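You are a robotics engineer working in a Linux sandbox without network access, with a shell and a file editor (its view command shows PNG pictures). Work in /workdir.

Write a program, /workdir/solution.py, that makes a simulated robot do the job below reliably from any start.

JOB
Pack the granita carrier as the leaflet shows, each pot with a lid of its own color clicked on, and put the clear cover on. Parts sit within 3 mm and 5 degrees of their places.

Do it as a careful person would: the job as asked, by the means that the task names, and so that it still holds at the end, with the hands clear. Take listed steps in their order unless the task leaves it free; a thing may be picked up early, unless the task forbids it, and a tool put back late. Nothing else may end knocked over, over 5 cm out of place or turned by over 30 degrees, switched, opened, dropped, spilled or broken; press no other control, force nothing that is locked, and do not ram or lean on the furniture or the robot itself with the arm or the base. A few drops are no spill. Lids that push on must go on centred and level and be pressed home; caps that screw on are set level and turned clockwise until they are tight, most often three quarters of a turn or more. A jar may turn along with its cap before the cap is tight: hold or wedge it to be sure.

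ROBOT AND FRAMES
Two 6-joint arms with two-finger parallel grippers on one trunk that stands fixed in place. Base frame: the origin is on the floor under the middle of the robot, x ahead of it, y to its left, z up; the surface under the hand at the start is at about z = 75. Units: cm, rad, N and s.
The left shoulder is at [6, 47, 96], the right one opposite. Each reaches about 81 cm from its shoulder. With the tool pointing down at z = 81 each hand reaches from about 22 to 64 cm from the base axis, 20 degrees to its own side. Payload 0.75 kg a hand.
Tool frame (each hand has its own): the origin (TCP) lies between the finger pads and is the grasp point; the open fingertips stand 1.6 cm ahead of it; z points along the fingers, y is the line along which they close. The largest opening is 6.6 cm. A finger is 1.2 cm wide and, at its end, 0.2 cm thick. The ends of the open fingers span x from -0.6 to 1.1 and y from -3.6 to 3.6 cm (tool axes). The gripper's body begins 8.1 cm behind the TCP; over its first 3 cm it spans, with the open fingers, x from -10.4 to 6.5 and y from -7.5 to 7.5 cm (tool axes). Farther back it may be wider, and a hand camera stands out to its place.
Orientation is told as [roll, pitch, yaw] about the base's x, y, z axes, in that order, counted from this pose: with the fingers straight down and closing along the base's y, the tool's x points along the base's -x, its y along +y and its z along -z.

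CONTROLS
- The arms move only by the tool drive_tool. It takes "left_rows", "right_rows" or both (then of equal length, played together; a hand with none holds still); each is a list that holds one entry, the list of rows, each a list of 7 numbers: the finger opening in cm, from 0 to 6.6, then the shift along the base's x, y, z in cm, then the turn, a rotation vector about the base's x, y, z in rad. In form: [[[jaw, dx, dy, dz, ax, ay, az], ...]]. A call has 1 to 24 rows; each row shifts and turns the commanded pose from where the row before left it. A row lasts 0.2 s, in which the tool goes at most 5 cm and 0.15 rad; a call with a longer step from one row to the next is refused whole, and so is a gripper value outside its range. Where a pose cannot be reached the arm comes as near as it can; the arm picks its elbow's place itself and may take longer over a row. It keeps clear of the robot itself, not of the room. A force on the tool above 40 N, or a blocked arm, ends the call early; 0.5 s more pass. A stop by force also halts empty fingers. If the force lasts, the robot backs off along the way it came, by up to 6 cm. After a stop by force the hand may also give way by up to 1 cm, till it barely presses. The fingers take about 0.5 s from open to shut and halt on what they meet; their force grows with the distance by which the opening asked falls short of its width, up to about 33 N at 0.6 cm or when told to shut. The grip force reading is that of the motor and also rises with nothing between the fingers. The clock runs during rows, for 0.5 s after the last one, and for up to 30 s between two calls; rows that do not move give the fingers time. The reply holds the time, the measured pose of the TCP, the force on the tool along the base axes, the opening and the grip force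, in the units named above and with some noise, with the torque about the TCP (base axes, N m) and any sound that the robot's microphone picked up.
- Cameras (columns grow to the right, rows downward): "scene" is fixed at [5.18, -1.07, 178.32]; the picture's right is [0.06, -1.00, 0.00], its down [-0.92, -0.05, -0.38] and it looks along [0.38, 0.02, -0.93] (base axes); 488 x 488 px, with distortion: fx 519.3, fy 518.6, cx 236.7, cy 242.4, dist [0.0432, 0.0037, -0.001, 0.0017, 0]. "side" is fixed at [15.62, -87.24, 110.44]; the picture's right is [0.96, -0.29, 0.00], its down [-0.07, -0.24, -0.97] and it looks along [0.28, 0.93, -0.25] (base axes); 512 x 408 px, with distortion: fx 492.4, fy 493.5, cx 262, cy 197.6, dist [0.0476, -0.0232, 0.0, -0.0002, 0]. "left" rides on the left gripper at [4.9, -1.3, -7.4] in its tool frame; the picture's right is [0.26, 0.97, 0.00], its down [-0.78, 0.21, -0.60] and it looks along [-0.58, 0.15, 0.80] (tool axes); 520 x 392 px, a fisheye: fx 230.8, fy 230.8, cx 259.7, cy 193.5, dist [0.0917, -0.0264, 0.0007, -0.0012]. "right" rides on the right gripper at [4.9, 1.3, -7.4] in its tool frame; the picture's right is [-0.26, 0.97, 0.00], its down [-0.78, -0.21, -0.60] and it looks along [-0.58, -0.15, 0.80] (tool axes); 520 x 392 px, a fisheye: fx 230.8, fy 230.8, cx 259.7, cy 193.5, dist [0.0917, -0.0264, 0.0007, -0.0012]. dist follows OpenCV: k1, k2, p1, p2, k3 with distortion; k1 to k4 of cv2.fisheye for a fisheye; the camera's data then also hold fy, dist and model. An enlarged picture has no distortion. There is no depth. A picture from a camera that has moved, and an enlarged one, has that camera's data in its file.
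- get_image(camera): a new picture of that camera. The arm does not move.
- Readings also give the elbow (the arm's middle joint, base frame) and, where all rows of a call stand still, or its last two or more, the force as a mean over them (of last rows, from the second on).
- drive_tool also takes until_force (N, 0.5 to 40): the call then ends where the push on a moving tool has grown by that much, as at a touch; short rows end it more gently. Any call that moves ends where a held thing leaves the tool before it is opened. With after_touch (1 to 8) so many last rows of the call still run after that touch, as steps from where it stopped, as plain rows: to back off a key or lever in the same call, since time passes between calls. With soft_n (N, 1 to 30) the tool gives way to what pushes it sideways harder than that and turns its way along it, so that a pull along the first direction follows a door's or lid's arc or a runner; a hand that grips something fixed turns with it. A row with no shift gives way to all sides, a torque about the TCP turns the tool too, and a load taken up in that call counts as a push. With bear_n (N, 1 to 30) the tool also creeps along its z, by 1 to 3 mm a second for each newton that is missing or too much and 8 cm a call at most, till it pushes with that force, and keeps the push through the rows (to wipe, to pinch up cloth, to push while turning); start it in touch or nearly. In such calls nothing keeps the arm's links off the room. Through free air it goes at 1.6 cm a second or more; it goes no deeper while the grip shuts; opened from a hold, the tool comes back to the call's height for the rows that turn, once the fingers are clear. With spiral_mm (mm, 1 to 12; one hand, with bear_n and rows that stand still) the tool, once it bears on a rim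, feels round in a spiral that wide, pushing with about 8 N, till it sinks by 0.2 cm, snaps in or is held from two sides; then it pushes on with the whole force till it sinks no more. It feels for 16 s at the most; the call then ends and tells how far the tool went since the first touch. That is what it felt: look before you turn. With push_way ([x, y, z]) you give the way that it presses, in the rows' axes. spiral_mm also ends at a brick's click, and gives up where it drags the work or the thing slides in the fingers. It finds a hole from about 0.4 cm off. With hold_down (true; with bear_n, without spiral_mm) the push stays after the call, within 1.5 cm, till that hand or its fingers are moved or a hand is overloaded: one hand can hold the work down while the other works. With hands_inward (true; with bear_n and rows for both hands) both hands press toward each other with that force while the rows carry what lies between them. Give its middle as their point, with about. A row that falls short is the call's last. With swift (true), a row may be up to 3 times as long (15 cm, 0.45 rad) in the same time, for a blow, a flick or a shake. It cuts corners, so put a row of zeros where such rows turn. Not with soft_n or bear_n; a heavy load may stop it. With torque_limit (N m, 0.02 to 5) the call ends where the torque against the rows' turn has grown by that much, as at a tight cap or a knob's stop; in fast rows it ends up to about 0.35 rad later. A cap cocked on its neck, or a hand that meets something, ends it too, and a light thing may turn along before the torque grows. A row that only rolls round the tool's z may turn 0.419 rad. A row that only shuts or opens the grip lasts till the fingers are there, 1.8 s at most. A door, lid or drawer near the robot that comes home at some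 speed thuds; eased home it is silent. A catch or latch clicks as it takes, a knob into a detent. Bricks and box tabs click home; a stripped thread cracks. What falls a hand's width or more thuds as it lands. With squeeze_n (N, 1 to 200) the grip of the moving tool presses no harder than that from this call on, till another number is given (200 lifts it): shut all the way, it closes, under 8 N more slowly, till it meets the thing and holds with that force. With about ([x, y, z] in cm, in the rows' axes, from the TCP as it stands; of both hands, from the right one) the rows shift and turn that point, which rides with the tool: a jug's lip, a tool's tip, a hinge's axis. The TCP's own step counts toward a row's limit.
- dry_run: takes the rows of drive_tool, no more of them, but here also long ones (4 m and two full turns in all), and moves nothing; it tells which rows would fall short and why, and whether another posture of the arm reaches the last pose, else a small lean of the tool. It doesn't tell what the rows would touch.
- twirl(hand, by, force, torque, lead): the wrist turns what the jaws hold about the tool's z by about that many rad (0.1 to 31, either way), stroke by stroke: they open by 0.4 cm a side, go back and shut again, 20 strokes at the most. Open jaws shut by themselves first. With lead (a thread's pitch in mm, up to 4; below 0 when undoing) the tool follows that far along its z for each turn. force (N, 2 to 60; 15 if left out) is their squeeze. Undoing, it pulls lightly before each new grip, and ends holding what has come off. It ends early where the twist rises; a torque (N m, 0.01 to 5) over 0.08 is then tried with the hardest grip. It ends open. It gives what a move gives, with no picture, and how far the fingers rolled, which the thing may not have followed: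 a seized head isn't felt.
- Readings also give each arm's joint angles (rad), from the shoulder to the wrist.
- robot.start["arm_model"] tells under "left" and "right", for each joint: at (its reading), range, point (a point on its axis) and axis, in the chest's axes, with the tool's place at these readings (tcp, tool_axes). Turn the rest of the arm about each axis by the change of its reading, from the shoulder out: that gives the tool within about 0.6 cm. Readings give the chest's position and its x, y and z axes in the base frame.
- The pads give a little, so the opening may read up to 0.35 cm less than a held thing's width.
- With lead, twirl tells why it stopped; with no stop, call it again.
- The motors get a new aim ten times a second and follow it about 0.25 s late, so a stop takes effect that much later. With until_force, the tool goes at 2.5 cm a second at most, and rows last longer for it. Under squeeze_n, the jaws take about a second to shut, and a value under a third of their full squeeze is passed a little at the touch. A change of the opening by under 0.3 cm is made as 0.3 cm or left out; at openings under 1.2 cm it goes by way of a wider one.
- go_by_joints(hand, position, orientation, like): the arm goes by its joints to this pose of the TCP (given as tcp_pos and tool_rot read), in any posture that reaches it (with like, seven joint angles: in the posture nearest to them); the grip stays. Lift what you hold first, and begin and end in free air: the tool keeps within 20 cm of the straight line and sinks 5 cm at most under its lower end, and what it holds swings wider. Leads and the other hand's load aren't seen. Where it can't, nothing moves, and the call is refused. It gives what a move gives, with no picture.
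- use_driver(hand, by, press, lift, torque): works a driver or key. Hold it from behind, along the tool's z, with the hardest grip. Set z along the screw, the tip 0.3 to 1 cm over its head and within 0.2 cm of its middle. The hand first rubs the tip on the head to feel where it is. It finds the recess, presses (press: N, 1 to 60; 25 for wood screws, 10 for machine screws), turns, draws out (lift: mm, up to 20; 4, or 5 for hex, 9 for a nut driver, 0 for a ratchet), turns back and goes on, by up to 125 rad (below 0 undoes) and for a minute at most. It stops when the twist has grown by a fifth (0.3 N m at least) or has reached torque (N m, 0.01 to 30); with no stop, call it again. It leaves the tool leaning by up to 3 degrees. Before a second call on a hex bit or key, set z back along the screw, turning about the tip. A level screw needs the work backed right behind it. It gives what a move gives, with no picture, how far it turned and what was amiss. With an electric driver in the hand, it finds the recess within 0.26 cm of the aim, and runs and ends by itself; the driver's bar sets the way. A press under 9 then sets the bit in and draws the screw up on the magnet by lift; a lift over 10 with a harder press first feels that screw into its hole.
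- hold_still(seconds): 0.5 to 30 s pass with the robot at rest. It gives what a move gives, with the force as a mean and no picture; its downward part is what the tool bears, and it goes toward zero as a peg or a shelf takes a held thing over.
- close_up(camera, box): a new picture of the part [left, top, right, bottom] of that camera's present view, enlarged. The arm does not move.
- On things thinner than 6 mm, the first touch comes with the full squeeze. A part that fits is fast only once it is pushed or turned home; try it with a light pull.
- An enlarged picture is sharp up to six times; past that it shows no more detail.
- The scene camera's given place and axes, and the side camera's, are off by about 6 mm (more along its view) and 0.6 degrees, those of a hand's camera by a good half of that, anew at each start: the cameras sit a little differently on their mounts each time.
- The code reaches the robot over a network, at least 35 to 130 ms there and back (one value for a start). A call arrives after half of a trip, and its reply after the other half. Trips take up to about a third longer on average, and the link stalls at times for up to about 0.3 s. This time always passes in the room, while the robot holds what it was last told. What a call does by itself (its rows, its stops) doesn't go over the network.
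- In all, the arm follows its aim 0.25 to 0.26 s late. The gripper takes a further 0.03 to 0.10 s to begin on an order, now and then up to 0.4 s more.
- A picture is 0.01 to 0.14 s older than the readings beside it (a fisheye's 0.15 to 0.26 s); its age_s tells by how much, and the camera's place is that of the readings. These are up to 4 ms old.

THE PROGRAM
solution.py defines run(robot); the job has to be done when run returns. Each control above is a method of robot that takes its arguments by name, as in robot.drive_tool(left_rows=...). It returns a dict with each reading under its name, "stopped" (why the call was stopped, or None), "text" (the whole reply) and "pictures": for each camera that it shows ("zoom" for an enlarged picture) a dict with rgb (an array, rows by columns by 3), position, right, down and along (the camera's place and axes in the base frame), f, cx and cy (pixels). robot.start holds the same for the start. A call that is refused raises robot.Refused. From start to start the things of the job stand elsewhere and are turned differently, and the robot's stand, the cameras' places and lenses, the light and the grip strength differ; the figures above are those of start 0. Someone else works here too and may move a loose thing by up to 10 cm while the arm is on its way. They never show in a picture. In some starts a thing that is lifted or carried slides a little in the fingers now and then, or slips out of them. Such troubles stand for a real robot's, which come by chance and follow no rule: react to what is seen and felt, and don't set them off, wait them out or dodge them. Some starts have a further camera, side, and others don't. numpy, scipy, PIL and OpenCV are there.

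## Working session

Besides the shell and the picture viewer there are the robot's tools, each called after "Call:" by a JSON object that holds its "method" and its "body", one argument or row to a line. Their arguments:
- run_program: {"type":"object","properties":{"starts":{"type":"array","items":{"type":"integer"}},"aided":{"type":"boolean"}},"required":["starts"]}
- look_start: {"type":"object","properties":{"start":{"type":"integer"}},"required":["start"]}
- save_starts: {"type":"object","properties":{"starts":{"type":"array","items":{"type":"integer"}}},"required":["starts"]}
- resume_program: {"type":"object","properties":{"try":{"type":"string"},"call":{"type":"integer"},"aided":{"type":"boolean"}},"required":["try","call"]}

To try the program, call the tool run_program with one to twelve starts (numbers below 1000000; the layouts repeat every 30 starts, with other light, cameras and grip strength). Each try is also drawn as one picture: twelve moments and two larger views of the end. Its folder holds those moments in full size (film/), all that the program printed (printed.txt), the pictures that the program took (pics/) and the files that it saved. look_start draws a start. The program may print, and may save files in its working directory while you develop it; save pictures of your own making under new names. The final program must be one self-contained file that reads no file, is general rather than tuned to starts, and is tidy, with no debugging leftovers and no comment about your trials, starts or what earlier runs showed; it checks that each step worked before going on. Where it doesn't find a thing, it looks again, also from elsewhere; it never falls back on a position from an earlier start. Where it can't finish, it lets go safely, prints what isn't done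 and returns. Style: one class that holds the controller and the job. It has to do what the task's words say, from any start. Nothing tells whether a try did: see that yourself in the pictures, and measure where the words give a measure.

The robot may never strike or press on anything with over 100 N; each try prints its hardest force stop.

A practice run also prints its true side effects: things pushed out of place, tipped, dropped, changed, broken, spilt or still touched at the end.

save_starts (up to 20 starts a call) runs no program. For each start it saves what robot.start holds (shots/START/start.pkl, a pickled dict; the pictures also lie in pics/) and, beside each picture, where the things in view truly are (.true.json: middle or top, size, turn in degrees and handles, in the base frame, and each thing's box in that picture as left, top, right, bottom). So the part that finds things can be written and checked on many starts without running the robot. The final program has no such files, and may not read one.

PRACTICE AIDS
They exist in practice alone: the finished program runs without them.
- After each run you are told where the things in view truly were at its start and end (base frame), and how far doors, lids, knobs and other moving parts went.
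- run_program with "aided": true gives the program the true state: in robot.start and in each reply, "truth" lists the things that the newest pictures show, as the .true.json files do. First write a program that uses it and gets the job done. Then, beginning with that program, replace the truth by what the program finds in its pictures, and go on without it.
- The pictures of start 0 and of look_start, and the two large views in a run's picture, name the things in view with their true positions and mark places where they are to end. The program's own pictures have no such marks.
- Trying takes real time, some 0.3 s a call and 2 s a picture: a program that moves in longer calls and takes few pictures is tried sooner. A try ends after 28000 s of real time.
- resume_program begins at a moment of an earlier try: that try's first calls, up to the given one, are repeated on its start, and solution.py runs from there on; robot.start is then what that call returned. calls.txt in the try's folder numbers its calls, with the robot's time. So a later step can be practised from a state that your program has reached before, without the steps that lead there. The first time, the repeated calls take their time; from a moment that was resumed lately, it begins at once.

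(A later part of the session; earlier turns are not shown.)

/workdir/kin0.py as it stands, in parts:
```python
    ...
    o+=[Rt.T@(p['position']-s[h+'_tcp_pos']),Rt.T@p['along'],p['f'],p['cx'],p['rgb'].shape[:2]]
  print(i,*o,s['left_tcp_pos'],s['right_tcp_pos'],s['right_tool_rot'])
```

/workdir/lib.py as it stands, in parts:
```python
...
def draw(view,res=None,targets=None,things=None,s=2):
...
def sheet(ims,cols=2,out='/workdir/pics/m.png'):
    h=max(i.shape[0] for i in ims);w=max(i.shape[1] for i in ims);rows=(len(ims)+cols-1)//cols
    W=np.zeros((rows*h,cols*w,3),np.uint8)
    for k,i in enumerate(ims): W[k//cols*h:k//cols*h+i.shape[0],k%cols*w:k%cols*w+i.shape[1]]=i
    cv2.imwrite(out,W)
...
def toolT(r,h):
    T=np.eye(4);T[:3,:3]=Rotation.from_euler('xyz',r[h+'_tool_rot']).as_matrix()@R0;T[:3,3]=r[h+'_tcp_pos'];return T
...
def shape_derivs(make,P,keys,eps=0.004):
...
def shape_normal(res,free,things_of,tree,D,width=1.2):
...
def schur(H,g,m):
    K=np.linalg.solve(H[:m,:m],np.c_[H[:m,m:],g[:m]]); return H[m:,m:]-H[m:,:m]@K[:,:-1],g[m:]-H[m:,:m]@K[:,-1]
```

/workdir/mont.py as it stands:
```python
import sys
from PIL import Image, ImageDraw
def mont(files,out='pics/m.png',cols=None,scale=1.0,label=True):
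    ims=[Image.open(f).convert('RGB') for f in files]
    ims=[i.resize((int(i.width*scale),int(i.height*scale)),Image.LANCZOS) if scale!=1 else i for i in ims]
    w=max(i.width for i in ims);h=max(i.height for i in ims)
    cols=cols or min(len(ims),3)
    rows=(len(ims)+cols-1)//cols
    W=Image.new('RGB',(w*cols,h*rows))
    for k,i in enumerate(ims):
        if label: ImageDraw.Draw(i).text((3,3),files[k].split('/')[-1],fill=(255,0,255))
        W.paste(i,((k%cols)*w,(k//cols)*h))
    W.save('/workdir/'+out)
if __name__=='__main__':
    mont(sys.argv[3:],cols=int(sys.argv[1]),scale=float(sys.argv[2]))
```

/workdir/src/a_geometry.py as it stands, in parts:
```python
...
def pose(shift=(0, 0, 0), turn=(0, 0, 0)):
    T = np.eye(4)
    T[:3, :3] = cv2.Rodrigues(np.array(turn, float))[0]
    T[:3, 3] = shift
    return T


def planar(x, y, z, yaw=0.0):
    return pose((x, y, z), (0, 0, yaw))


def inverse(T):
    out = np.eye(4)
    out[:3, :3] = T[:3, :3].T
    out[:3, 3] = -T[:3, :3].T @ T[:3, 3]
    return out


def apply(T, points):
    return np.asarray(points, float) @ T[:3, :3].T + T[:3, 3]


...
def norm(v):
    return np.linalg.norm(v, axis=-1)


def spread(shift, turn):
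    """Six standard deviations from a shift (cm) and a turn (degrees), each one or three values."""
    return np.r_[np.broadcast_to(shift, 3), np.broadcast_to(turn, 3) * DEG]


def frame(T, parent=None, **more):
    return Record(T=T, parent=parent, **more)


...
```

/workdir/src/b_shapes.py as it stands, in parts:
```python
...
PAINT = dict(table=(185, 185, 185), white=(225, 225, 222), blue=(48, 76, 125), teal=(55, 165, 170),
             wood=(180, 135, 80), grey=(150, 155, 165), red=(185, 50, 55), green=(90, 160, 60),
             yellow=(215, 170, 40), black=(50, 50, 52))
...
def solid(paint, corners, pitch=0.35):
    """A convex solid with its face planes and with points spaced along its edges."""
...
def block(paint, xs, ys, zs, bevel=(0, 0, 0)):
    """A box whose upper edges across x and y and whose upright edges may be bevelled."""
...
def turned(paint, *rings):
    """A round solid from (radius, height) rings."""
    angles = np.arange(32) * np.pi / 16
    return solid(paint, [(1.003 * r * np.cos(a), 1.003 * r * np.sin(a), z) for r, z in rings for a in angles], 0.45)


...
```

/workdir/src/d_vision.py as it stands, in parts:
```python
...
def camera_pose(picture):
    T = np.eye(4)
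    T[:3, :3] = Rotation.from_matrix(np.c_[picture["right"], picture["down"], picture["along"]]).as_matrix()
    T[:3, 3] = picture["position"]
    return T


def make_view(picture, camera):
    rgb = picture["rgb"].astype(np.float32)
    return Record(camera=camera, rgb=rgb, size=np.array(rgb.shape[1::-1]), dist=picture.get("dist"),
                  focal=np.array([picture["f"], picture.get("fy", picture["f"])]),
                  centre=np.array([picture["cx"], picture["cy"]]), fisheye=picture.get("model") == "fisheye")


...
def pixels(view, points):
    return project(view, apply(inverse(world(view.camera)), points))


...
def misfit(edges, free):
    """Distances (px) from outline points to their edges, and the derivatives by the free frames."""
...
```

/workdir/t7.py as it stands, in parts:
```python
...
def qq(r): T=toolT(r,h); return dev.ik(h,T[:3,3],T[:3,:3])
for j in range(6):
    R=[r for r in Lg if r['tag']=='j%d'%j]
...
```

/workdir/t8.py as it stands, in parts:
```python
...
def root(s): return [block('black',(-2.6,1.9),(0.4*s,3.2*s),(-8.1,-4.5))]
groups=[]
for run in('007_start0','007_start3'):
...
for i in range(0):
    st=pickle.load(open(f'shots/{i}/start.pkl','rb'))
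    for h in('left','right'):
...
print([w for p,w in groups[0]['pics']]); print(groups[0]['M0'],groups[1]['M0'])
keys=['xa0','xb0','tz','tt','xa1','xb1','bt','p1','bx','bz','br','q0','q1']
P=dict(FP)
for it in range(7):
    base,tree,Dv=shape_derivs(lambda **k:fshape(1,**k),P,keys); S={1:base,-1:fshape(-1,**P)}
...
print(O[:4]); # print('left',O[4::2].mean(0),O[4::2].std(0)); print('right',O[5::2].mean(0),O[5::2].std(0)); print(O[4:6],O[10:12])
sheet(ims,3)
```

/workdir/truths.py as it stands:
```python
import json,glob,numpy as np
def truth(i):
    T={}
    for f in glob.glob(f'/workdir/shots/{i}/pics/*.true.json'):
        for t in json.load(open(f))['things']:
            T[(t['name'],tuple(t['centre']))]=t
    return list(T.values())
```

View /workdir/pics/m.png

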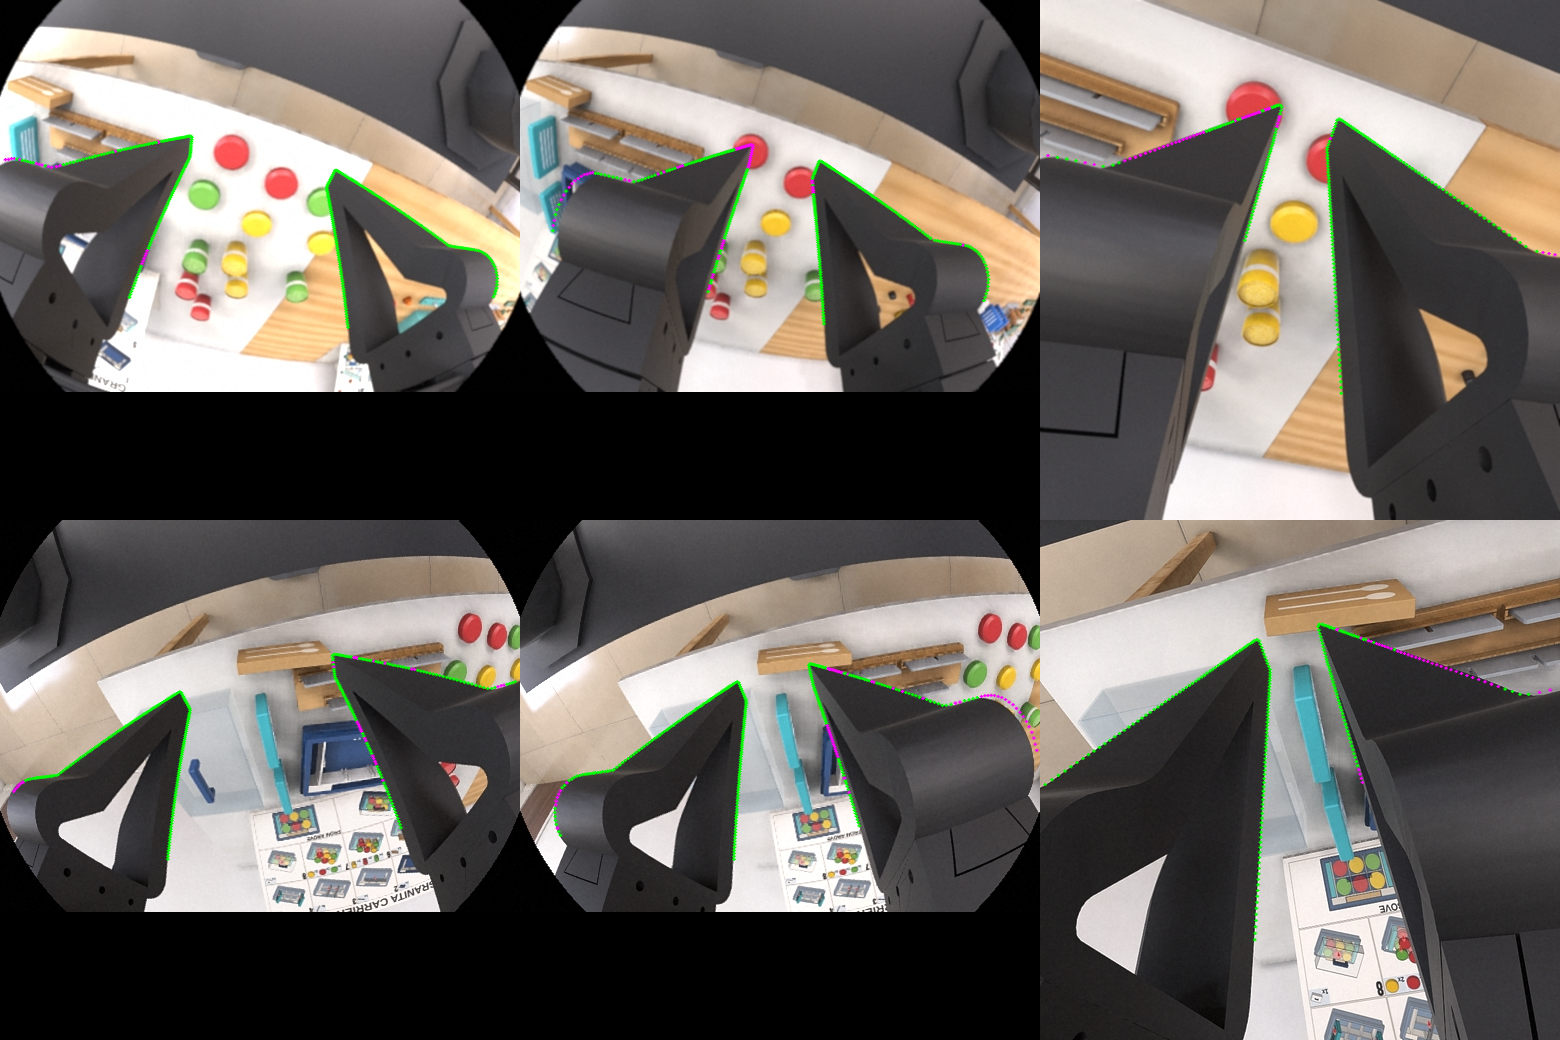

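```bash
cd /workdir && python3 - <<'E'
s=open('t8.py').read()
a=s.index('FP=');b=s.index('groups=[]')
s=s[:a]+'''FP=dict(xa0=-0.15,xb0=0.87,tz=1.6,tt=0.15,xa1=-2.3,xb1=2.1,bt=2.8,p1=0.58,p0=0.0,xo0=0.87,xo1=2.1,dx=0.0,dx1=0.0)
BZ=-4.6
def fshape(s=1,**kw):
    c=Record(**kw);d=s*c.dx;e=s*c.dx1
    return [solid('black',[(x,s*y,z) for x,y,z in((c.xa0+d,c.p0,c.tz),(c.xb0+d,c.p0,c.tz),(c.xa0+d,c.tt,c.tz),(c.xo0+d,c.tt,c.tz),(c.xa1+e,c.p1,BZ),(c.xb1+e,c.p1,BZ),(c.xa1+e,c.bt,BZ),(c.xo1+e,c.bt,BZ))],0.1)]
def root(s): return [block('black',(-2.6,1.9),(0.4*s,3.2*s),(-8.1,-4.5)),solid('black',[(1.7+1.3*np.cos(a),s*y,-4.7+1.5*np.sin(a)) for a in np.arange(12)*np.pi/6 for y in(.45,3.1)],0.1)]
'''+s[b:]
s=s.replace("'bx','bz','br','q0','q1']","'xo0','xo1','p0']").replace("range(7)","range(6)")
s=s.replace("sheet(ims,3)","""for G in groups[:1]: pass
for e in traces:
    err=misfit(e,[])[0]; k=abs(np.where(e.score>0,err,9)).argmin(1); err=err[np.arange(len(k)),k]; out=[]
    for name,m in(('-x',e.points[:,0]<-.2),('+xo',(e.points[:,0]>.9)&(abs(e.points[:,1])>.12*(1.6-e.points[:,2]))),('+xi',(e.points[:,0]>.9)&(abs(e.points[:,1])<.12*(1.6-e.points[:,2])))):
        if m.sum()>10: out.append(name+' '+' '.join('%.1f'%np.median(err[m&(abs(e.points[:,2]-z)<.5)]) for z in(1,0,-1,-2,-3,-4) if (m&(abs(e.points[:,2]-z)<.5)).any()))
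    if not e.view.fisheye: print(e.thing.T[1,3],out)
sheet(ims,3)""")
open('t8.py','w').write(s)
E
time python3 t8.py | tail -18
```

```text
3 {'xa0': -0.151, 'xb0': 0.815, 'tz': 1.6, 'tt': 0.06, 'xa1': -2.363, 'xb1': 2.1, 'bt': 2.858, 'p1': 0.601, 'p0': -0.01, 'xo0': 0.871, 'xo1': 2.094, 'dx': 0.0, 'dx1': 0.0} bias -0.17 rms 0.52 n 6789
4 {'xa0': -0.151, 'xb0': 0.816, 'tz': 1.6, 'tt': 0.06, 'xa1': -2.364, 'xb1': 2.1, 'bt': 2.858, 'p1': 0.601, 'p0': -0.01, 'xo0': 0.871, 'xo1': 2.094, 'dx': 0.0, 'dx1': 0.0} bias -0.17 rms 0.52 n 6795
5 {'xa0': -0.151, 'xb0': 0.816, 'tz': 1.6, 'tt': 0.06, 'xa1': -2.364, 'xb1': 2.1, 'bt': 2.858, 'p1': 0.601, 'p0': -0.01, 'xo0': 0.871, 'xo1': 2.094, 'dx': 0.0, 'dx1': 0.0} bias -0.17 rms 0.52 n 6795
[0.02  0.026 0.01  0.009 0.034 0.3   0.02  0.004 0.021 0.03  0.003 0.047]
[[ 0.279 -0.128 -0.042 -0.139  0.197  0.078]
 [ 0.037  0.099  0.603  0.22   0.024  0.42 ]
 [-0.169 -0.233 -0.031 -0.283 -0.136 -0.728]
 [ 0.264 -0.111 -0.337  0.531 -0.041  0.412]]
-3.295 ['-x -0.0 0.0 -0.0 -0.0 0.0 0.0', '+xo 0.1 -0.0 0.0 0.0']
3.295 ['-x 0.1 0.1 0.0 -0.4 0.0 0.1', '+xo 0.0 -0.1 1.1 -0.7']
-2.405 ['-x 0.4 0.4 0.4 0.4 0.3 0.4', '+xo 0.1 -0.3 -0.2 -0.2']
2.405 ['-x 0.3 0.3 0.2 0.0 0.1 0.2', '+xo 0.2 0.1 -0.1 -0.4']
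-1.5 ['-x 0.3 0.2 0.2 0.1 0.1 0.0', '+xo -0.2 -0.2 -0.2 -0.2']
1.5 ['-x 0.1 -0.0 -0.1 -0.2 -0.3 -0.2', '+xo 0.6 0.6 0.5 0.6']
-0.795 ['-x 0.1 0.1 -0.0 -0.1 -0.2 -0.3', '+xo -0.2 -0.2 -0.2 -0.2']
0.795 ['-x -0.1 -0.2 -0.4 -0.6', '+xo 1.0 1.0 1.0 1.0']
-0.0 ['+xo -1.8 -1.9 -2.2 -2.4']
0.0 ['+xo -1.0 -1.2 -1.4 -1.7']
real	1m0.925s
user	0m59.467s
sys	0m0.572s
```

```bash
cd /workdir && cat >> src/b_shapes.py <<'E'


def rounded(paint, xs, ys, zs, radius):
    """A box with all edges rounded."""
    ways = np.array([w for w in itertools.product((0, 1), repeat=3) if any(w)], float)
    ways *= 1.03 / norm(ways)[:, None] * np.where(ways.sum(1) == 1, 1 / 1.03, 1)[:, None]
    middle, half = np.mean([xs, ys, zs], 1), np.ptp([xs, ys, zs], axis=1) / 2
    return solid(paint, [middle + np.multiply(signs, half - radius + radius * way)
                         for signs in itertools.product((-1, 1), repeat=3) for way in ways])
E
cat > t9.py <<'E'
import pickle,sys
from lib import *
from truths import truth
def pot(col='red',**k):
    c=Record(**k); r=lambda z:c.r0+(c.r1-c.r0)*z/c.h
    return [turned(p,(r(a),a),(r(b),b)) for p,a,b in((col,0,c.b0),('white',c.b0,c.b1),(col,c.b1,c.h))]
def lid(col='red',**k):
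    c=Record(**k); return [turned(col,(c.r,0),(c.r,c.h1),(c.r2,c.h))]
def pack(col=None,**k):
    c=Record(**k); return [rounded('teal',(-c.a,c.a),(-c.b,c.b),(0,c.h),c.r)]
def spoon(col=None,**k):
    c=Record(**k); return [block('wood',(-c.a,c.a),(-c.b,c.b),(0,c.h))]
def handle(col=None,**k):
    c=Record(**k); return [rounded('blue',(-c.a,c.a),(-c.b,c.b),(c.z1,8.6),c.r)]+[rounded('blue',(s*c.p0,s*c.p1),(-c.pb,c.pb),(c.z0,c.z1+.5),c.r*.6) for s in(-1,1)]
def rack(col=None,**k):
    c=Record(**k); S=[block('wood',(-c.a,c.a),(c.y0,c.y1),(0,1.2),(0,0,.6))]
    for x,y,l in((0,0,8.75),(-c.sx,-c.sy,5.75),(c.sx,-c.sy,5.75)):
        for s in(-1,1): S.append(block('wood',(x-l-c.e,x+l+c.e),(y+s*c.g0,y+s*c.g1),(1.2,c.rh)))
    S.append(block('grey',(-8.75,8.75),(-.2,.2),(1.2,1.2+c.nz)))
    for a,b in((-8.75,-3-c.n),(-3+c.n,3-c.n),(3+c.n,8.75)): S.append(block('grey',(a,b),(-.2,.2),(1.2+c.nz,4.4)))
    for s in(-1,1):
        S.append(block('grey',(s*c.sx-5.75,s*c.sx+5.75),(-c.sy-.2,-c.sy+.2),(1.2+c.mz,4.4)))
        for t in(-1,1): S.append(block('grey',(s*c.sx+t*c.m,s*c.sx+t*5.75),(-c.sy-.2,-c.sy+.2),(1.2,1.2+c.mz)))
    return S
M={'granita pot':(pot,dict(r0=2.0,r1=2.35,h=5.5,b0=2.8,b1=3.6)),'pot lid':(lid,dict(r=2.7,h1=1.1,r2=2.1,h=1.7)),
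 'freezer pack':(pack,dict(a=5.6,b=.9,h=6.2,r=.3)),'spoon packet':(spoon,dict(a=6,b=.8,h=5.6)),
 'carrier cover':(handle,dict(a=4.5,b=.7,z1=7.3,z0=5.5,r=.3,p0=3.3,p1=4.5,pb=.65)),
 'long divider':(rack,dict(a=13.6,y0=-6.6,y1=1.8,sx=6.6,sy=4.8,e=.45,g0=.3,g1=.6,rh=2.1,n=.27,nz=1.6,m=.27,mz=1.6))}
FING={s:[solid('black',[(x,s*y,z) for x,y,z in((-.25,-.1,1.7),(1,-.1,1.7),(-.25,.3,1.7),(1,.3,1.7),(-2.9,.5,-5.6),(2.9,.5,-5.6),(-2.9,3.4,-5.6),(2.9,3.4,-5.6))])] for s in(-1,1)}
name=sys.argv[1]; make,P=M[name]; keys=list(P); D=[]
for run,i in(('007_start0',0),('007_start3',3)):
    lg=pickle.load(open(f'runs/{run}/log.pkl','rb')); T=[t for t in truth(i) if t['name']==name]
    for r in lg['log']:
        if r['tag']=='go': last=r
        if r['tag'].startswith('zoom') and (r['tag'].endswith(name) or name=='long divider' and 'divider' in r['tag']):
            p=r['pictures']['zoom']; cam=frame(camera_pose(p)); v=make_view(p,cam)
            t=min(T,key=lambda t:norm(pixels(v,np.array(t['centre']))-v.size/2)); c=np.array(t['centre'])
            yaw=[x for k,x in t.items() if 'turn' in k or 'yaw' in k][0]*DEG
            if name=='long divider' and np.sin(yaw)>0: yaw+=np.pi
            hand='left' if 'left' in r['tag'] else 'right' if 'right' in r['tag'] else None
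            occ=[frame(pose((0,s*3.3,0)),frame(inverse(cam.T)@toolT(last,hand),cam),shape=FING[s]) for s in(-1,1)] if hand else []
            px=v.rgb[v.size[1]//2-60:v.size[1]//2+60,v.size[0]//2-60:v.size[0]//2+60].reshape(-1,3); px=np.log(px[np.ptp(px,axis=1)>60].mean(0)+12) if name in('granita pot','pot lid') else np.zeros(3)
            col=min(('red','green','yellow'),key=lambda k:np.std(px-np.log(np.array(PAINT[k])+12)))
            D.append(Record(v=v,T=planar(c[0],c[1],75,yaw),hand=hand,occ=occ,col=col,c0=cam.T.copy()))
for it in range(5):
    base,tree,Dv=shape_derivs(make,P,keys); Ht=np.eye(len(keys)+1)/.3**2; gt=np.zeros(len(keys)+1); E=[];ims=[]
    for d in D:
        th=frame(d.T,shape=make(d.col,**P)); cam=d.v.camera
        if it==0:
            best=None
            for du in itertools.product((-40,0,40),repeat=2):
                cam.T=d.c0@pose(turn=np.r_[du,0]/d.v.focal[0])
                res=fit([d.v],[th],[th]+d.occ,[(cam,spread(.3,3))],(30,15,6))
                if best is None or res.found[0]>best[0]: best=(res.found[0],cam.T.copy())
            cam.T=best[1]
        keep=cam.T.copy()
        free=[(th,spread(2,3) if d.hand else spread([2,2,.3],[.4,.4,1]))]
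        res=fit([d.v],[th],[th]+d.occ,free,(8,4) if it<2 else (4,))
        if it>=3: d.T=th.T
        H,g,m,errs=shape_normal(res,free,[th],tree,Dv,2.5 if it<2 else 1.2)
        if res.share[0]>(.3 if it<2 else .5): a,b=schur(H,g,m); Ht+=a; gt+=b; E+=errs
        ims.append(cv2.resize(draw(d.v,res,s=1),None,fx=.72,fy=.72,interpolation=cv2.INTER_AREA))
    dl=np.linalg.solve(Ht,gt)
    for k,x in zip(keys,dl): P[k]+=x
print(name,{k:round(float(v),3) for k,v in P.items()},'bias %.2f rms %.2f n %d'%(dl[-1],np.std(E),len(E)),len(D)); print(np.sqrt(np.diag(np.linalg.inv(Ht))))
sheet(ims[::max(1,len(ims)//4)][:4],4,f'pics/fit_{name.split()[1]}.png')
E
cat shots/0/pics/000_scene.true.json | head -c 500; echo
(for n in 'granita pot' 'pot lid' 'freezer pack'; do python3 t9.py "$n"; done > o1.txt 2>&1 &  for n in 'spoon packet' 'carrier cover' 'long divider'; do python3 t9.py "$n"; done > o2.txt 2>&1; wait); cat o1.txt o2.txt; python3 mont.py 1 1 pics/fit_{pot,lid,pack,cover,divider}.png
```

```text
{"time_s": 0.0, "things": [{"name": "carrier base", "centre": [52.5, -5.1, 77.1], "size": [25.4, 16.8, 4.2], "yaw": -99.0, "tilt": 0, "foot_top_z": [75.0, 79.2], "box": [203, 173, 335, 260]}, {"name": "long divider", "centre": [38.1, -2.7, 77.8], "size": [17.5, 0.4, 3.2], "yaw": -92.0, "tilt": 0, "foot_top_z": [76.2, 79.4], "box": [212, 276, 294, 289]}, {"name": "short divider", "centre": [33.5, 4.1, 77.8], "size": [11.5, 0.4, 3.2], "yaw": -92.0, "tilt": 0, "foot_top_z": [76.2, 79.4], "box": [19
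granita pot {'r0': 2.116, 'r1': 2.349, 'h': 5.398, 'b0': 2.965, 'b1': 3.757} bias -0.15 rms 0.51 n 705 17
[0.013 0.005 0.027 0.027 0.026 0.14 ]
pot lid {'r': 2.668, 'h1': 1.247, 'r2': 2.107, 'h': 1.698} bias -0.33 rms 0.39 n 647 20
[0.005 0.021 0.098 0.059 0.183]
freezer pack {'a': 5.558, 'b': 0.88, 'h': 6.164, 'r': 0.251} bias -0.21 rms 0.42 n 1381 19
[0.01  0.003 0.019 0.012 0.117]
spoon packet {'a': 6.008, 'b': 0.79, 'h': 5.589} bias 0.05 rms 0.26 n 920 10
[0.013 0.004 0.029 0.173]
carrier cover {'a': 4.459, 'b': 0.667, 'z1': 7.205, 'z0': 5.779, 'r': 0.293, 'p0': 3.211, 'p1': 4.408, 'pb': 0.612} bias -0.24 rms 0.28 n 800 10
[0.021 0.008 0.024 0.029 0.021 0.016 0.02  0.009 0.162]
long divider {'a': 13.452, 'y0': -6.256, 'y1': 1.391, 'sx': 6.646, 'sy': 4.837, 'e': 0.695, 'g0': 0.274, 'g1': 0.648, 'rh': 1.834, 'n': 0.282, 'nz': 1.493, 'm': 0.266, 'mz': 1.667} bias 0.43 rms 0.50 n 3445 38
[0.008 0.006 0.006 0.005 0.004 0.103 0.005 0.027 0.01  0.009 0.095 0.008 0.025 0.076]
```

View /workdir/pics/m.png

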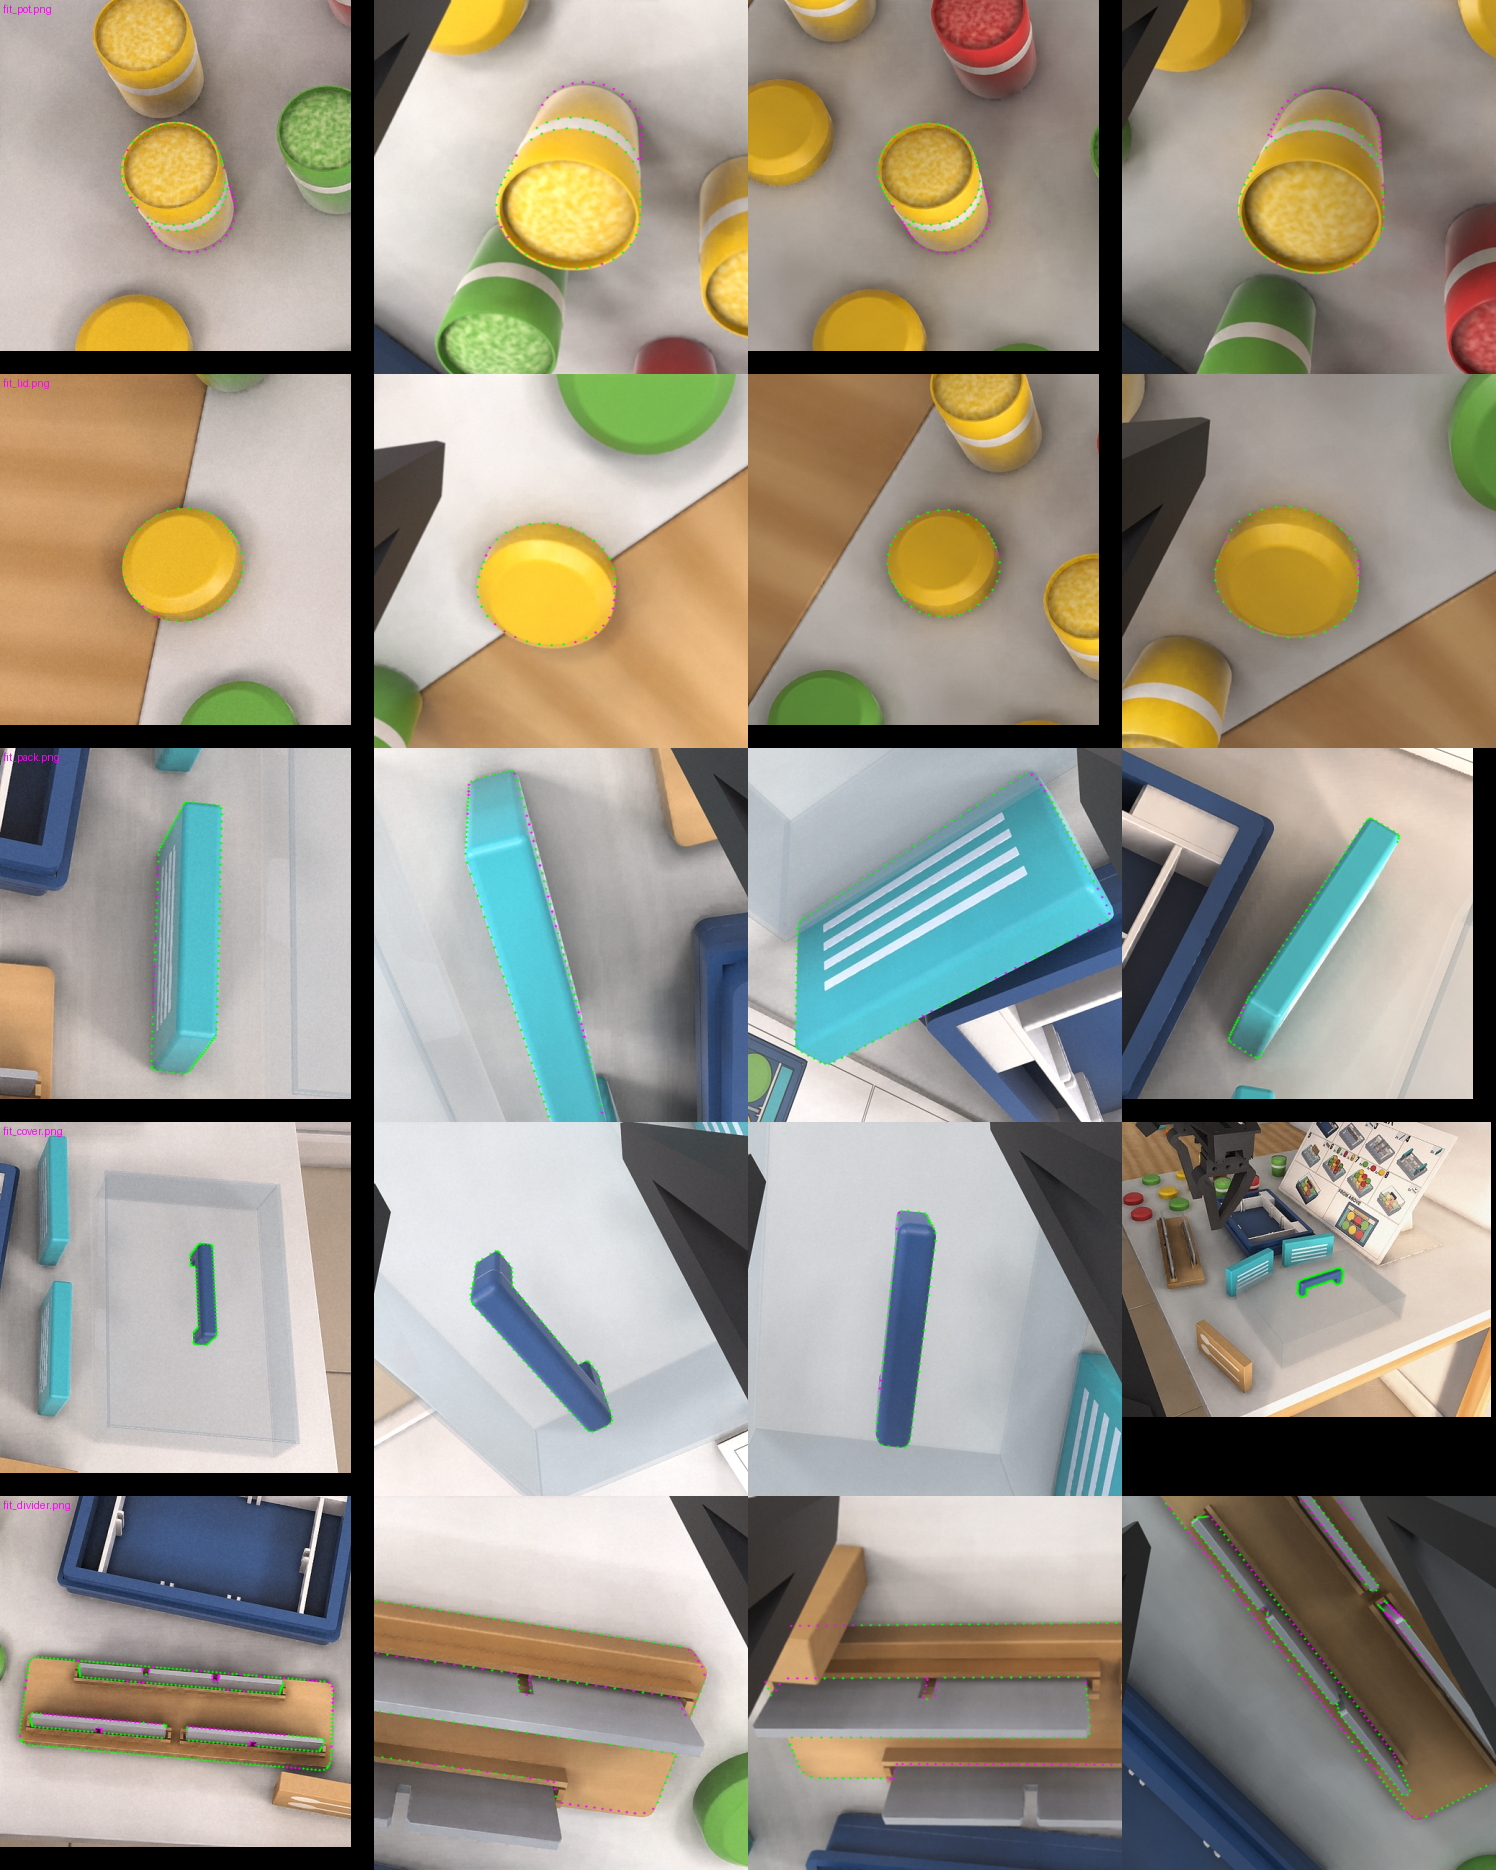

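```bash
cd /workdir && cat > t10.py <<'E'
import pickle
from lib import *
from truths import truth
ims=[]
for i in range(30):
    st=pickle.load(open(f'shots/{i}/start.pkl','rb')); p=st['pictures']['scene']; v=make_view(p,frame(camera_pose(p)))
    T=truth(i); c=[t for t in T if t['name']=='carrier base'][0]
    if i<3 or st['chest position']!=[0,0,96.01] or c['foot_top_z'][0]!=75: print(i,st['chest position'],c['foot_top_z'],st['left_tool_rot'],st['right_tool_rot'],st['left_tcp_pos'],st['right_tcp_pos'])
    xs=np.arange(105,20,-1/3.2); ys=np.arange(50,-48,-1/3.2); G=np.stack(np.broadcast_arrays(xs[:,None],ys[None],75.),-1)
    im=cv2.remap(p['rgb'][:,:,::-1],pixels(v,G).astype(np.float32),None,cv2.INTER_LINEAR); cv2.putText(im,str(i),(3,14),0,.5,(255,0,255)); ims.append(im)
sheet(ims,5)
print(list(st.keys()))
E
python3 t10.py
```

```text
0 [0.0, -0.0, 96.01] [75.0, 79.2] [0.009, 0.012, -0.002] [-0.012, 0.007, 0.005] [34.88, 22.98, 104.36] [33.92, -9.43, 97.07]
1 [0.0, -0.0, 96.01] [75.0, 79.2] [0.012, 0.009, -0.002] [-0.014, 0.011, 0.005] [31.89, 15.24, 105.35] [34.12, -8.72, 100.77]
2 [0.01, -0.01, 96.0] [75.0, 79.2] [0.009, 0.014, -0.004] [-0.014, 0.007, 0.004] [37.69, 17.7, 100.44] [27.49, -8.82, 108.74]
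3 [-0.0, -0.01, 96.01] [75.0, 79.2] [0.009, 0.012, -0.002] [-0.012, 0.007, 0.005] [39.89, 26.75, 103.47] [28.32, -5.51, 105.48]
4 [0.0, -0.01, 96.01] [75.0, 79.2] [0.012, 0.007, -0.002] [-0.014, 0.006, 0.005] [31.09, 16.92, 109.95] [27.32, -9.32, 106.26]
5 [0.01, 0.02, 95.99] [75.0, 79.2] [0.014, 0.012, -0.003] [-0.009, 0.009, 0.004] [39.58, 13.06, 97.02] [32.18, -14.52, 103.19]
7 [0.01, 0.0, 96.0] [75.0, 79.2] [0.014, 0.009, -0.004] [-0.009, 0.012, 0.004] [34.13, 8.95, 100.45] [41.79, -26.31, 103.54]
8 [-0.01, 0.0, 96.0] [75.0, 79.2] [0.009, 0.014, -0.002] [-0.016, 0.011, 0.004] [34.76, 23.05, 103.71] [34.85, -4.94, 96.96]
9 [-0.02, -0.01, 96.01] [75.0, 79.2] [0.014, 0.01, -0.004] [-0.012, 0.008, 0.003] [33.05, 12.32, 99.29] [30.49, -17.87, 107.99]
10 [0.01, 0.0, 96.0] [75.0, 79.2] [0.012, 0.009, -0.003] [-0.012, 0.012, 0.004] [27.51, 8.81, 106.61] [37.46, -18.28, 101.38]
11 [0.01, -0.0, 95.99] [75.0, 79.2] [0.01, 0.011, -0.002] [-0.014, 0.011, 0.005] [35.72, 21.57, 101.33] [34.47, -7.0, 96.96]
12 [0.01, -0.01, 96.0] [75.0, 79.2] [0.012, 0.007, -0.002] [-0.012, 0.009, 0.003] [30.79, 17.42, 109.2] [33.03, -12.38, 100.17]
13 [-0.02, -0.02, 96.01] [75.0, 79.2] [0.008, 0.012, -0.002] [-0.014, 0.01, 0.005] [36.72, 19.88, 100.44] [34.53, -7.22, 101.53]
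14 [-0.0, 0.01, 95.98] [75.0, 79.2] [0.009, 0.01, -0.002] [-0.012, 0.01, 0.004] [35.38, 22.22, 102.81] [39.41, -13.44, 97.05]
15 [-0.0, -0.01, 96.01] [75.0, 79.2] [0.009, 0.011, -0.002] [-0.012, 0.01, 0.006] [34.92, 22.85, 99.67] [34.64, -6.36, 97.05]
16 [-0.02, -0.01, 96.0] [75.0, 79.2] [0.012, 0.01, -0.002] [-0.014, 0.009, 0.003] [31.36, 16.25, 103.61] [31.55, -15.89, 108.65]
17 [0.0, 0.01, 96.0] [75.0, 79.2] [0.005, 0.014, -0.002] [-0.016, 0.009, 0.003] [37.25, 31.28, 101.82] [28.64, -3.09, 105.71]
18 [0.0, 0.01, 95.99] [75.0, 79.2] [0.011, 0.012, -0.004] [-0.016, 0.009, 0.006] [30.23, 18.27, 108.45] [27.97, -7.05, 106.39]
19 [-0.01, 0.01, 96.01] [75.0, 79.2] [0.014, 0.011, -0.003] [-0.014, 0.01, 0.005] [31.48, 16.03, 104.78] [34.09, -8.76, 99.88]
20 [0.0, 0.01, 95.98] [75.0, 79.2] [0.007, 0.011, -0.002] [-0.016, 0.01, 0.002] [34.68, 28.86, 104.1] [35.16, -2.94, 100.44]
21 [0.01, -0.02, 96.0] [75.0, 79.2] [0.011, 0.009, -0.002] [-0.016, 0.009, 0.004] [35.38, 22.26, 104.15] [34.46, -7.34, 100.79]
22 [0.02, -0.0, 96.0] [75.0, 79.2] [0.007, 0.01, 0.0] [-0.014, 0.009, 0.003] [37.13, 34.43, 103.76] [34.95, -4.57, 97.1]
23 [-0.0, 0.01, 96.0] [75.0, 79.2] [0.006, 0.014, -0.002] [-0.012, 0.011, 0.005] [42.63, 28.07, 103.52] [34.07, -9.05, 102.96]
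24 [-0.0, 0.0, 96.0] [75.0, 79.2] [0.007, 0.012, -0.002] [-0.014, 0.007, 0.004] [42.79, 30.12, 102.61] [27.5, -8.75, 107.07]
25 [0.01, -0.02, 96.02] [75.0, 79.2] [0.009, 0.012, -0.002] [-0.016, 0.009, 0.005] [36.5, 20.2, 104.09] [34.55, -6.92, 101.67]
26 [0.0, -0.01, 96.0] [75.0, 79.2] [0.01, 0.014, -0.002] [-0.014, 0.01, 0.004] [35.85, 21.36, 100.56] [34.05, -9.08, 102.58]
27 [0.0, 0.0, 95.99] [75.0, 79.2] [0.011, 0.009, -0.002] [-0.012, 0.01, 0.007] [34.09, 24.13, 108.82] [34.25, -7.89, 97.01]
28 [0.01, 0.0, 96.03] [75.0, 79.2] [0.012, 0.007, -0.003] [-0.012, 0.012, 0.006] [31.59, 15.9, 102.92] [34.69, -6.35, 103.5]
29 [-0.01, -0.0, 95.99] [75.0, 79.2] [0.009, 0.01, -0.004] [-0.01, 0.009, 0.006] [36.76, 19.75, 99.85] [32.32, -14.16, 105.99]
['stopped', 'text', 'time', 'left_tcp_pos', 'left_tool_rot', 'left_contact_force', 'left_ft_torque', 'left_gripper_width', 'left_gripper_force', 'left_joint angles', 'left_elbow', 'right_tcp_pos', 'right_tool_rot', 'right_contact_force', 'right_ft_torque', 'right_gripper_width', 'right_gripper_force', 'right_joint angles', 'right_elbow', 'chest position', 'chest axes', 'pictures', 'arm_model']
```

View /workdir/pics/m.png

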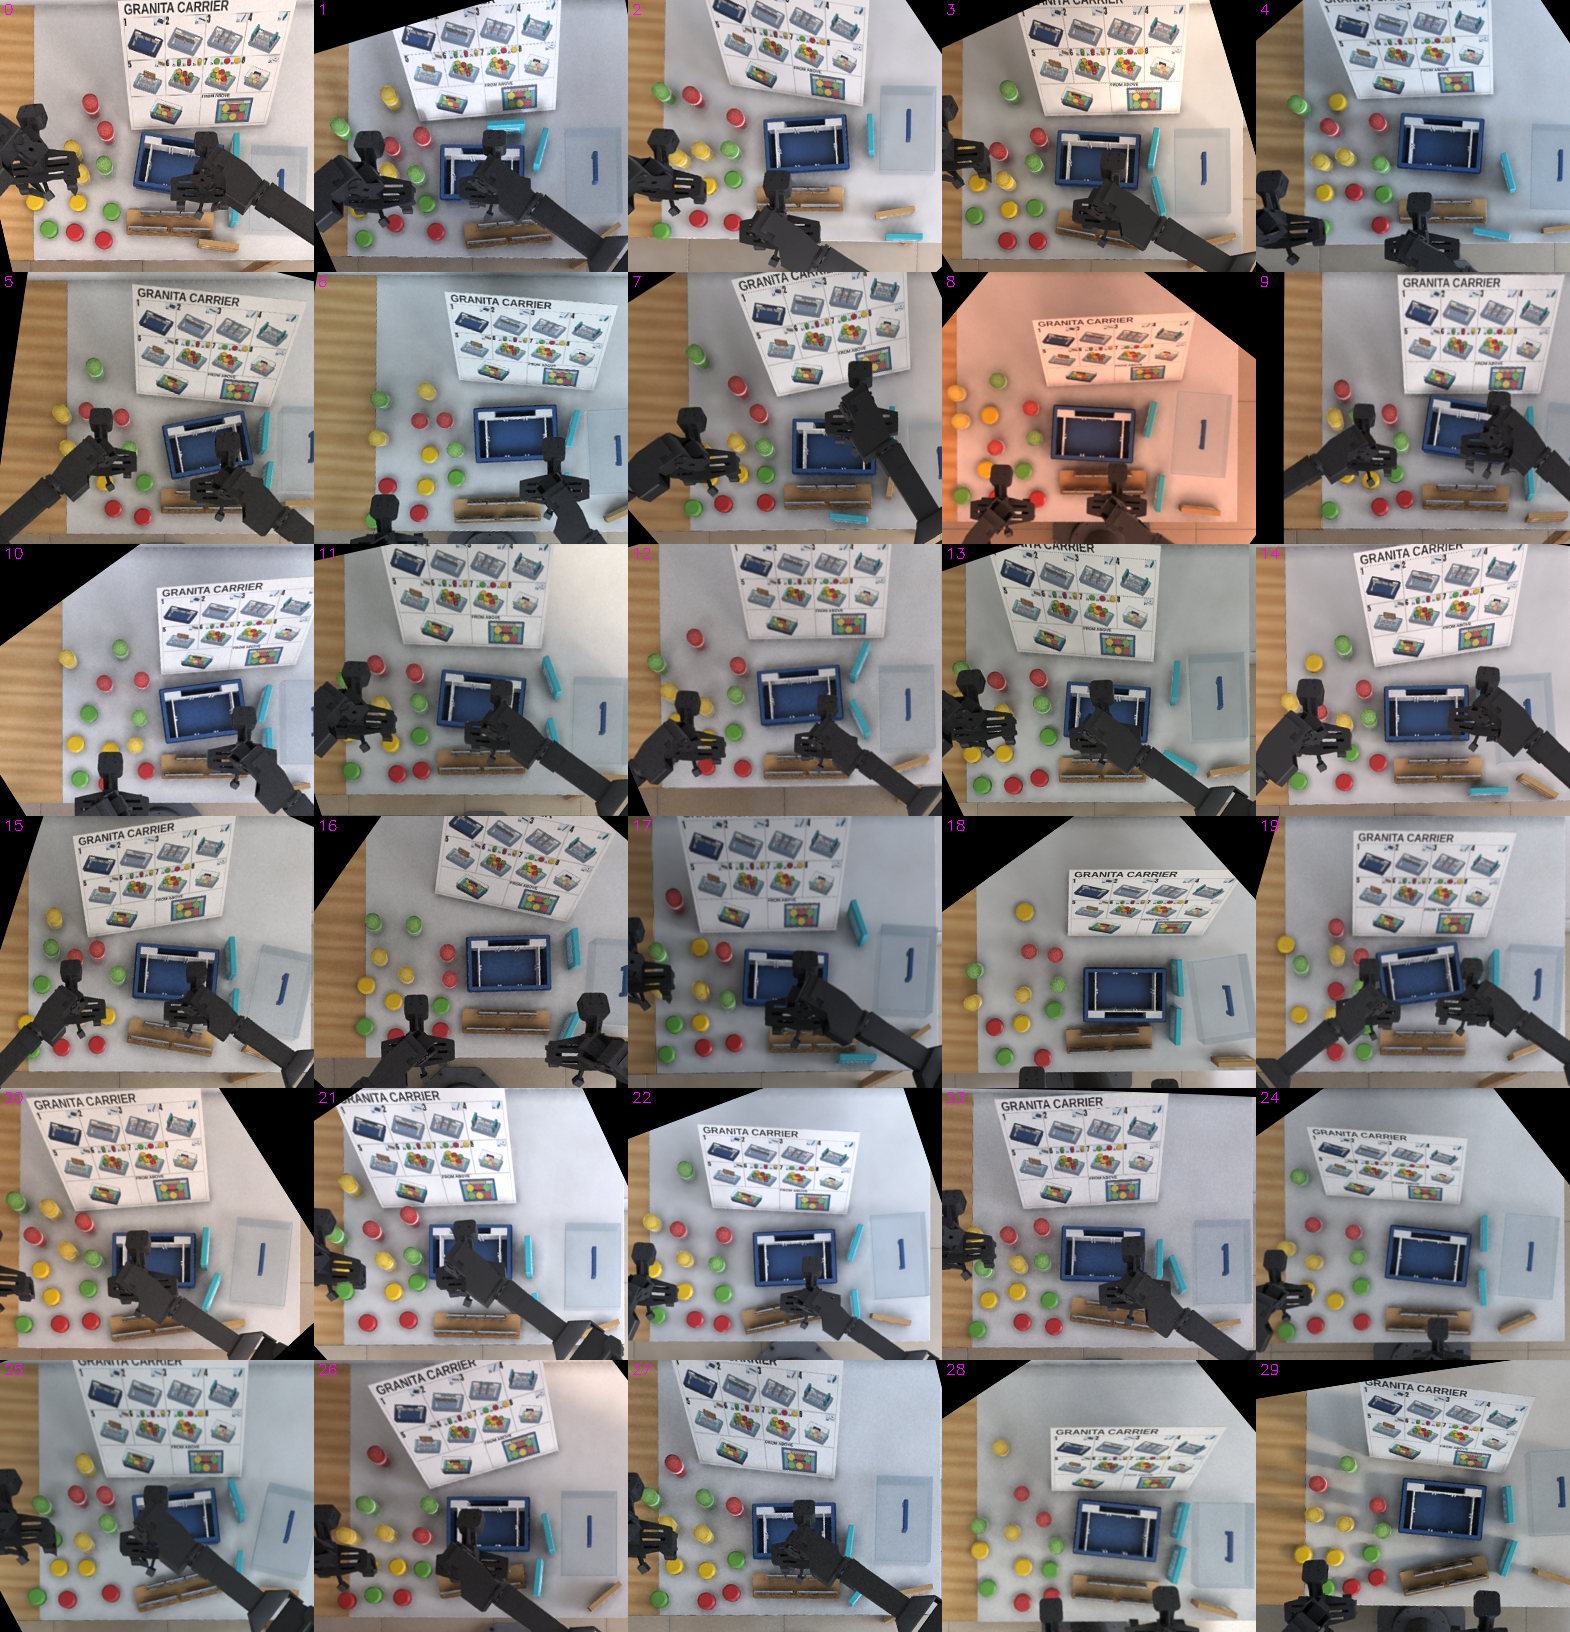

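```bash
cd /workdir && cat > t11.py <<'E'
import pickle
from lib import *
from scipy.optimize import least_squares
st=pickle.load(open('shots/0/start.pkl','rb'))
L=pickle.load(open('runs/007_start0/log.pkl','rb'))['log']
ps=[r for r in L if r['tag']=='scene'][0]['pictures']['scene']; pz=[r for r in L if r['tag']=='zoomsidecarrier cover'][0]['pictures']['zoom']
vs=[make_view(p,frame(camera_pose(p))) for p in (ps,pz)]
ims=[]
for tilt in (25,30,35):
  for v in vs:
    T=planar(66.3,-4.2,75,-92*DEG)@pose(turn=(-tilt*DEG,0,0))
    xs=np.arange(-24,24,.1); zs=np.arange(38,-2,-.1); G=np.stack(np.broadcast_arrays(xs[None],0.,zs[:,None]),-1)
    im=cv2.remap(v.rgb[:,:,::-1],pixels(v,apply(T,G)).astype(np.float32),None,cv2.INTER_CUBIC).clip(0,255).astype(np.uint8)
    for k in range(0,480,40): cv2.line(im,(k,0),(k,6),(255,0,255)); cv2.line(im,(0,k+20),(6,k+20),(255,0,255))
    ims.append(im)
sheet(ims[::2]+ims[1::2],3)
E
python3 t11.py
```

```text
(no output)
```

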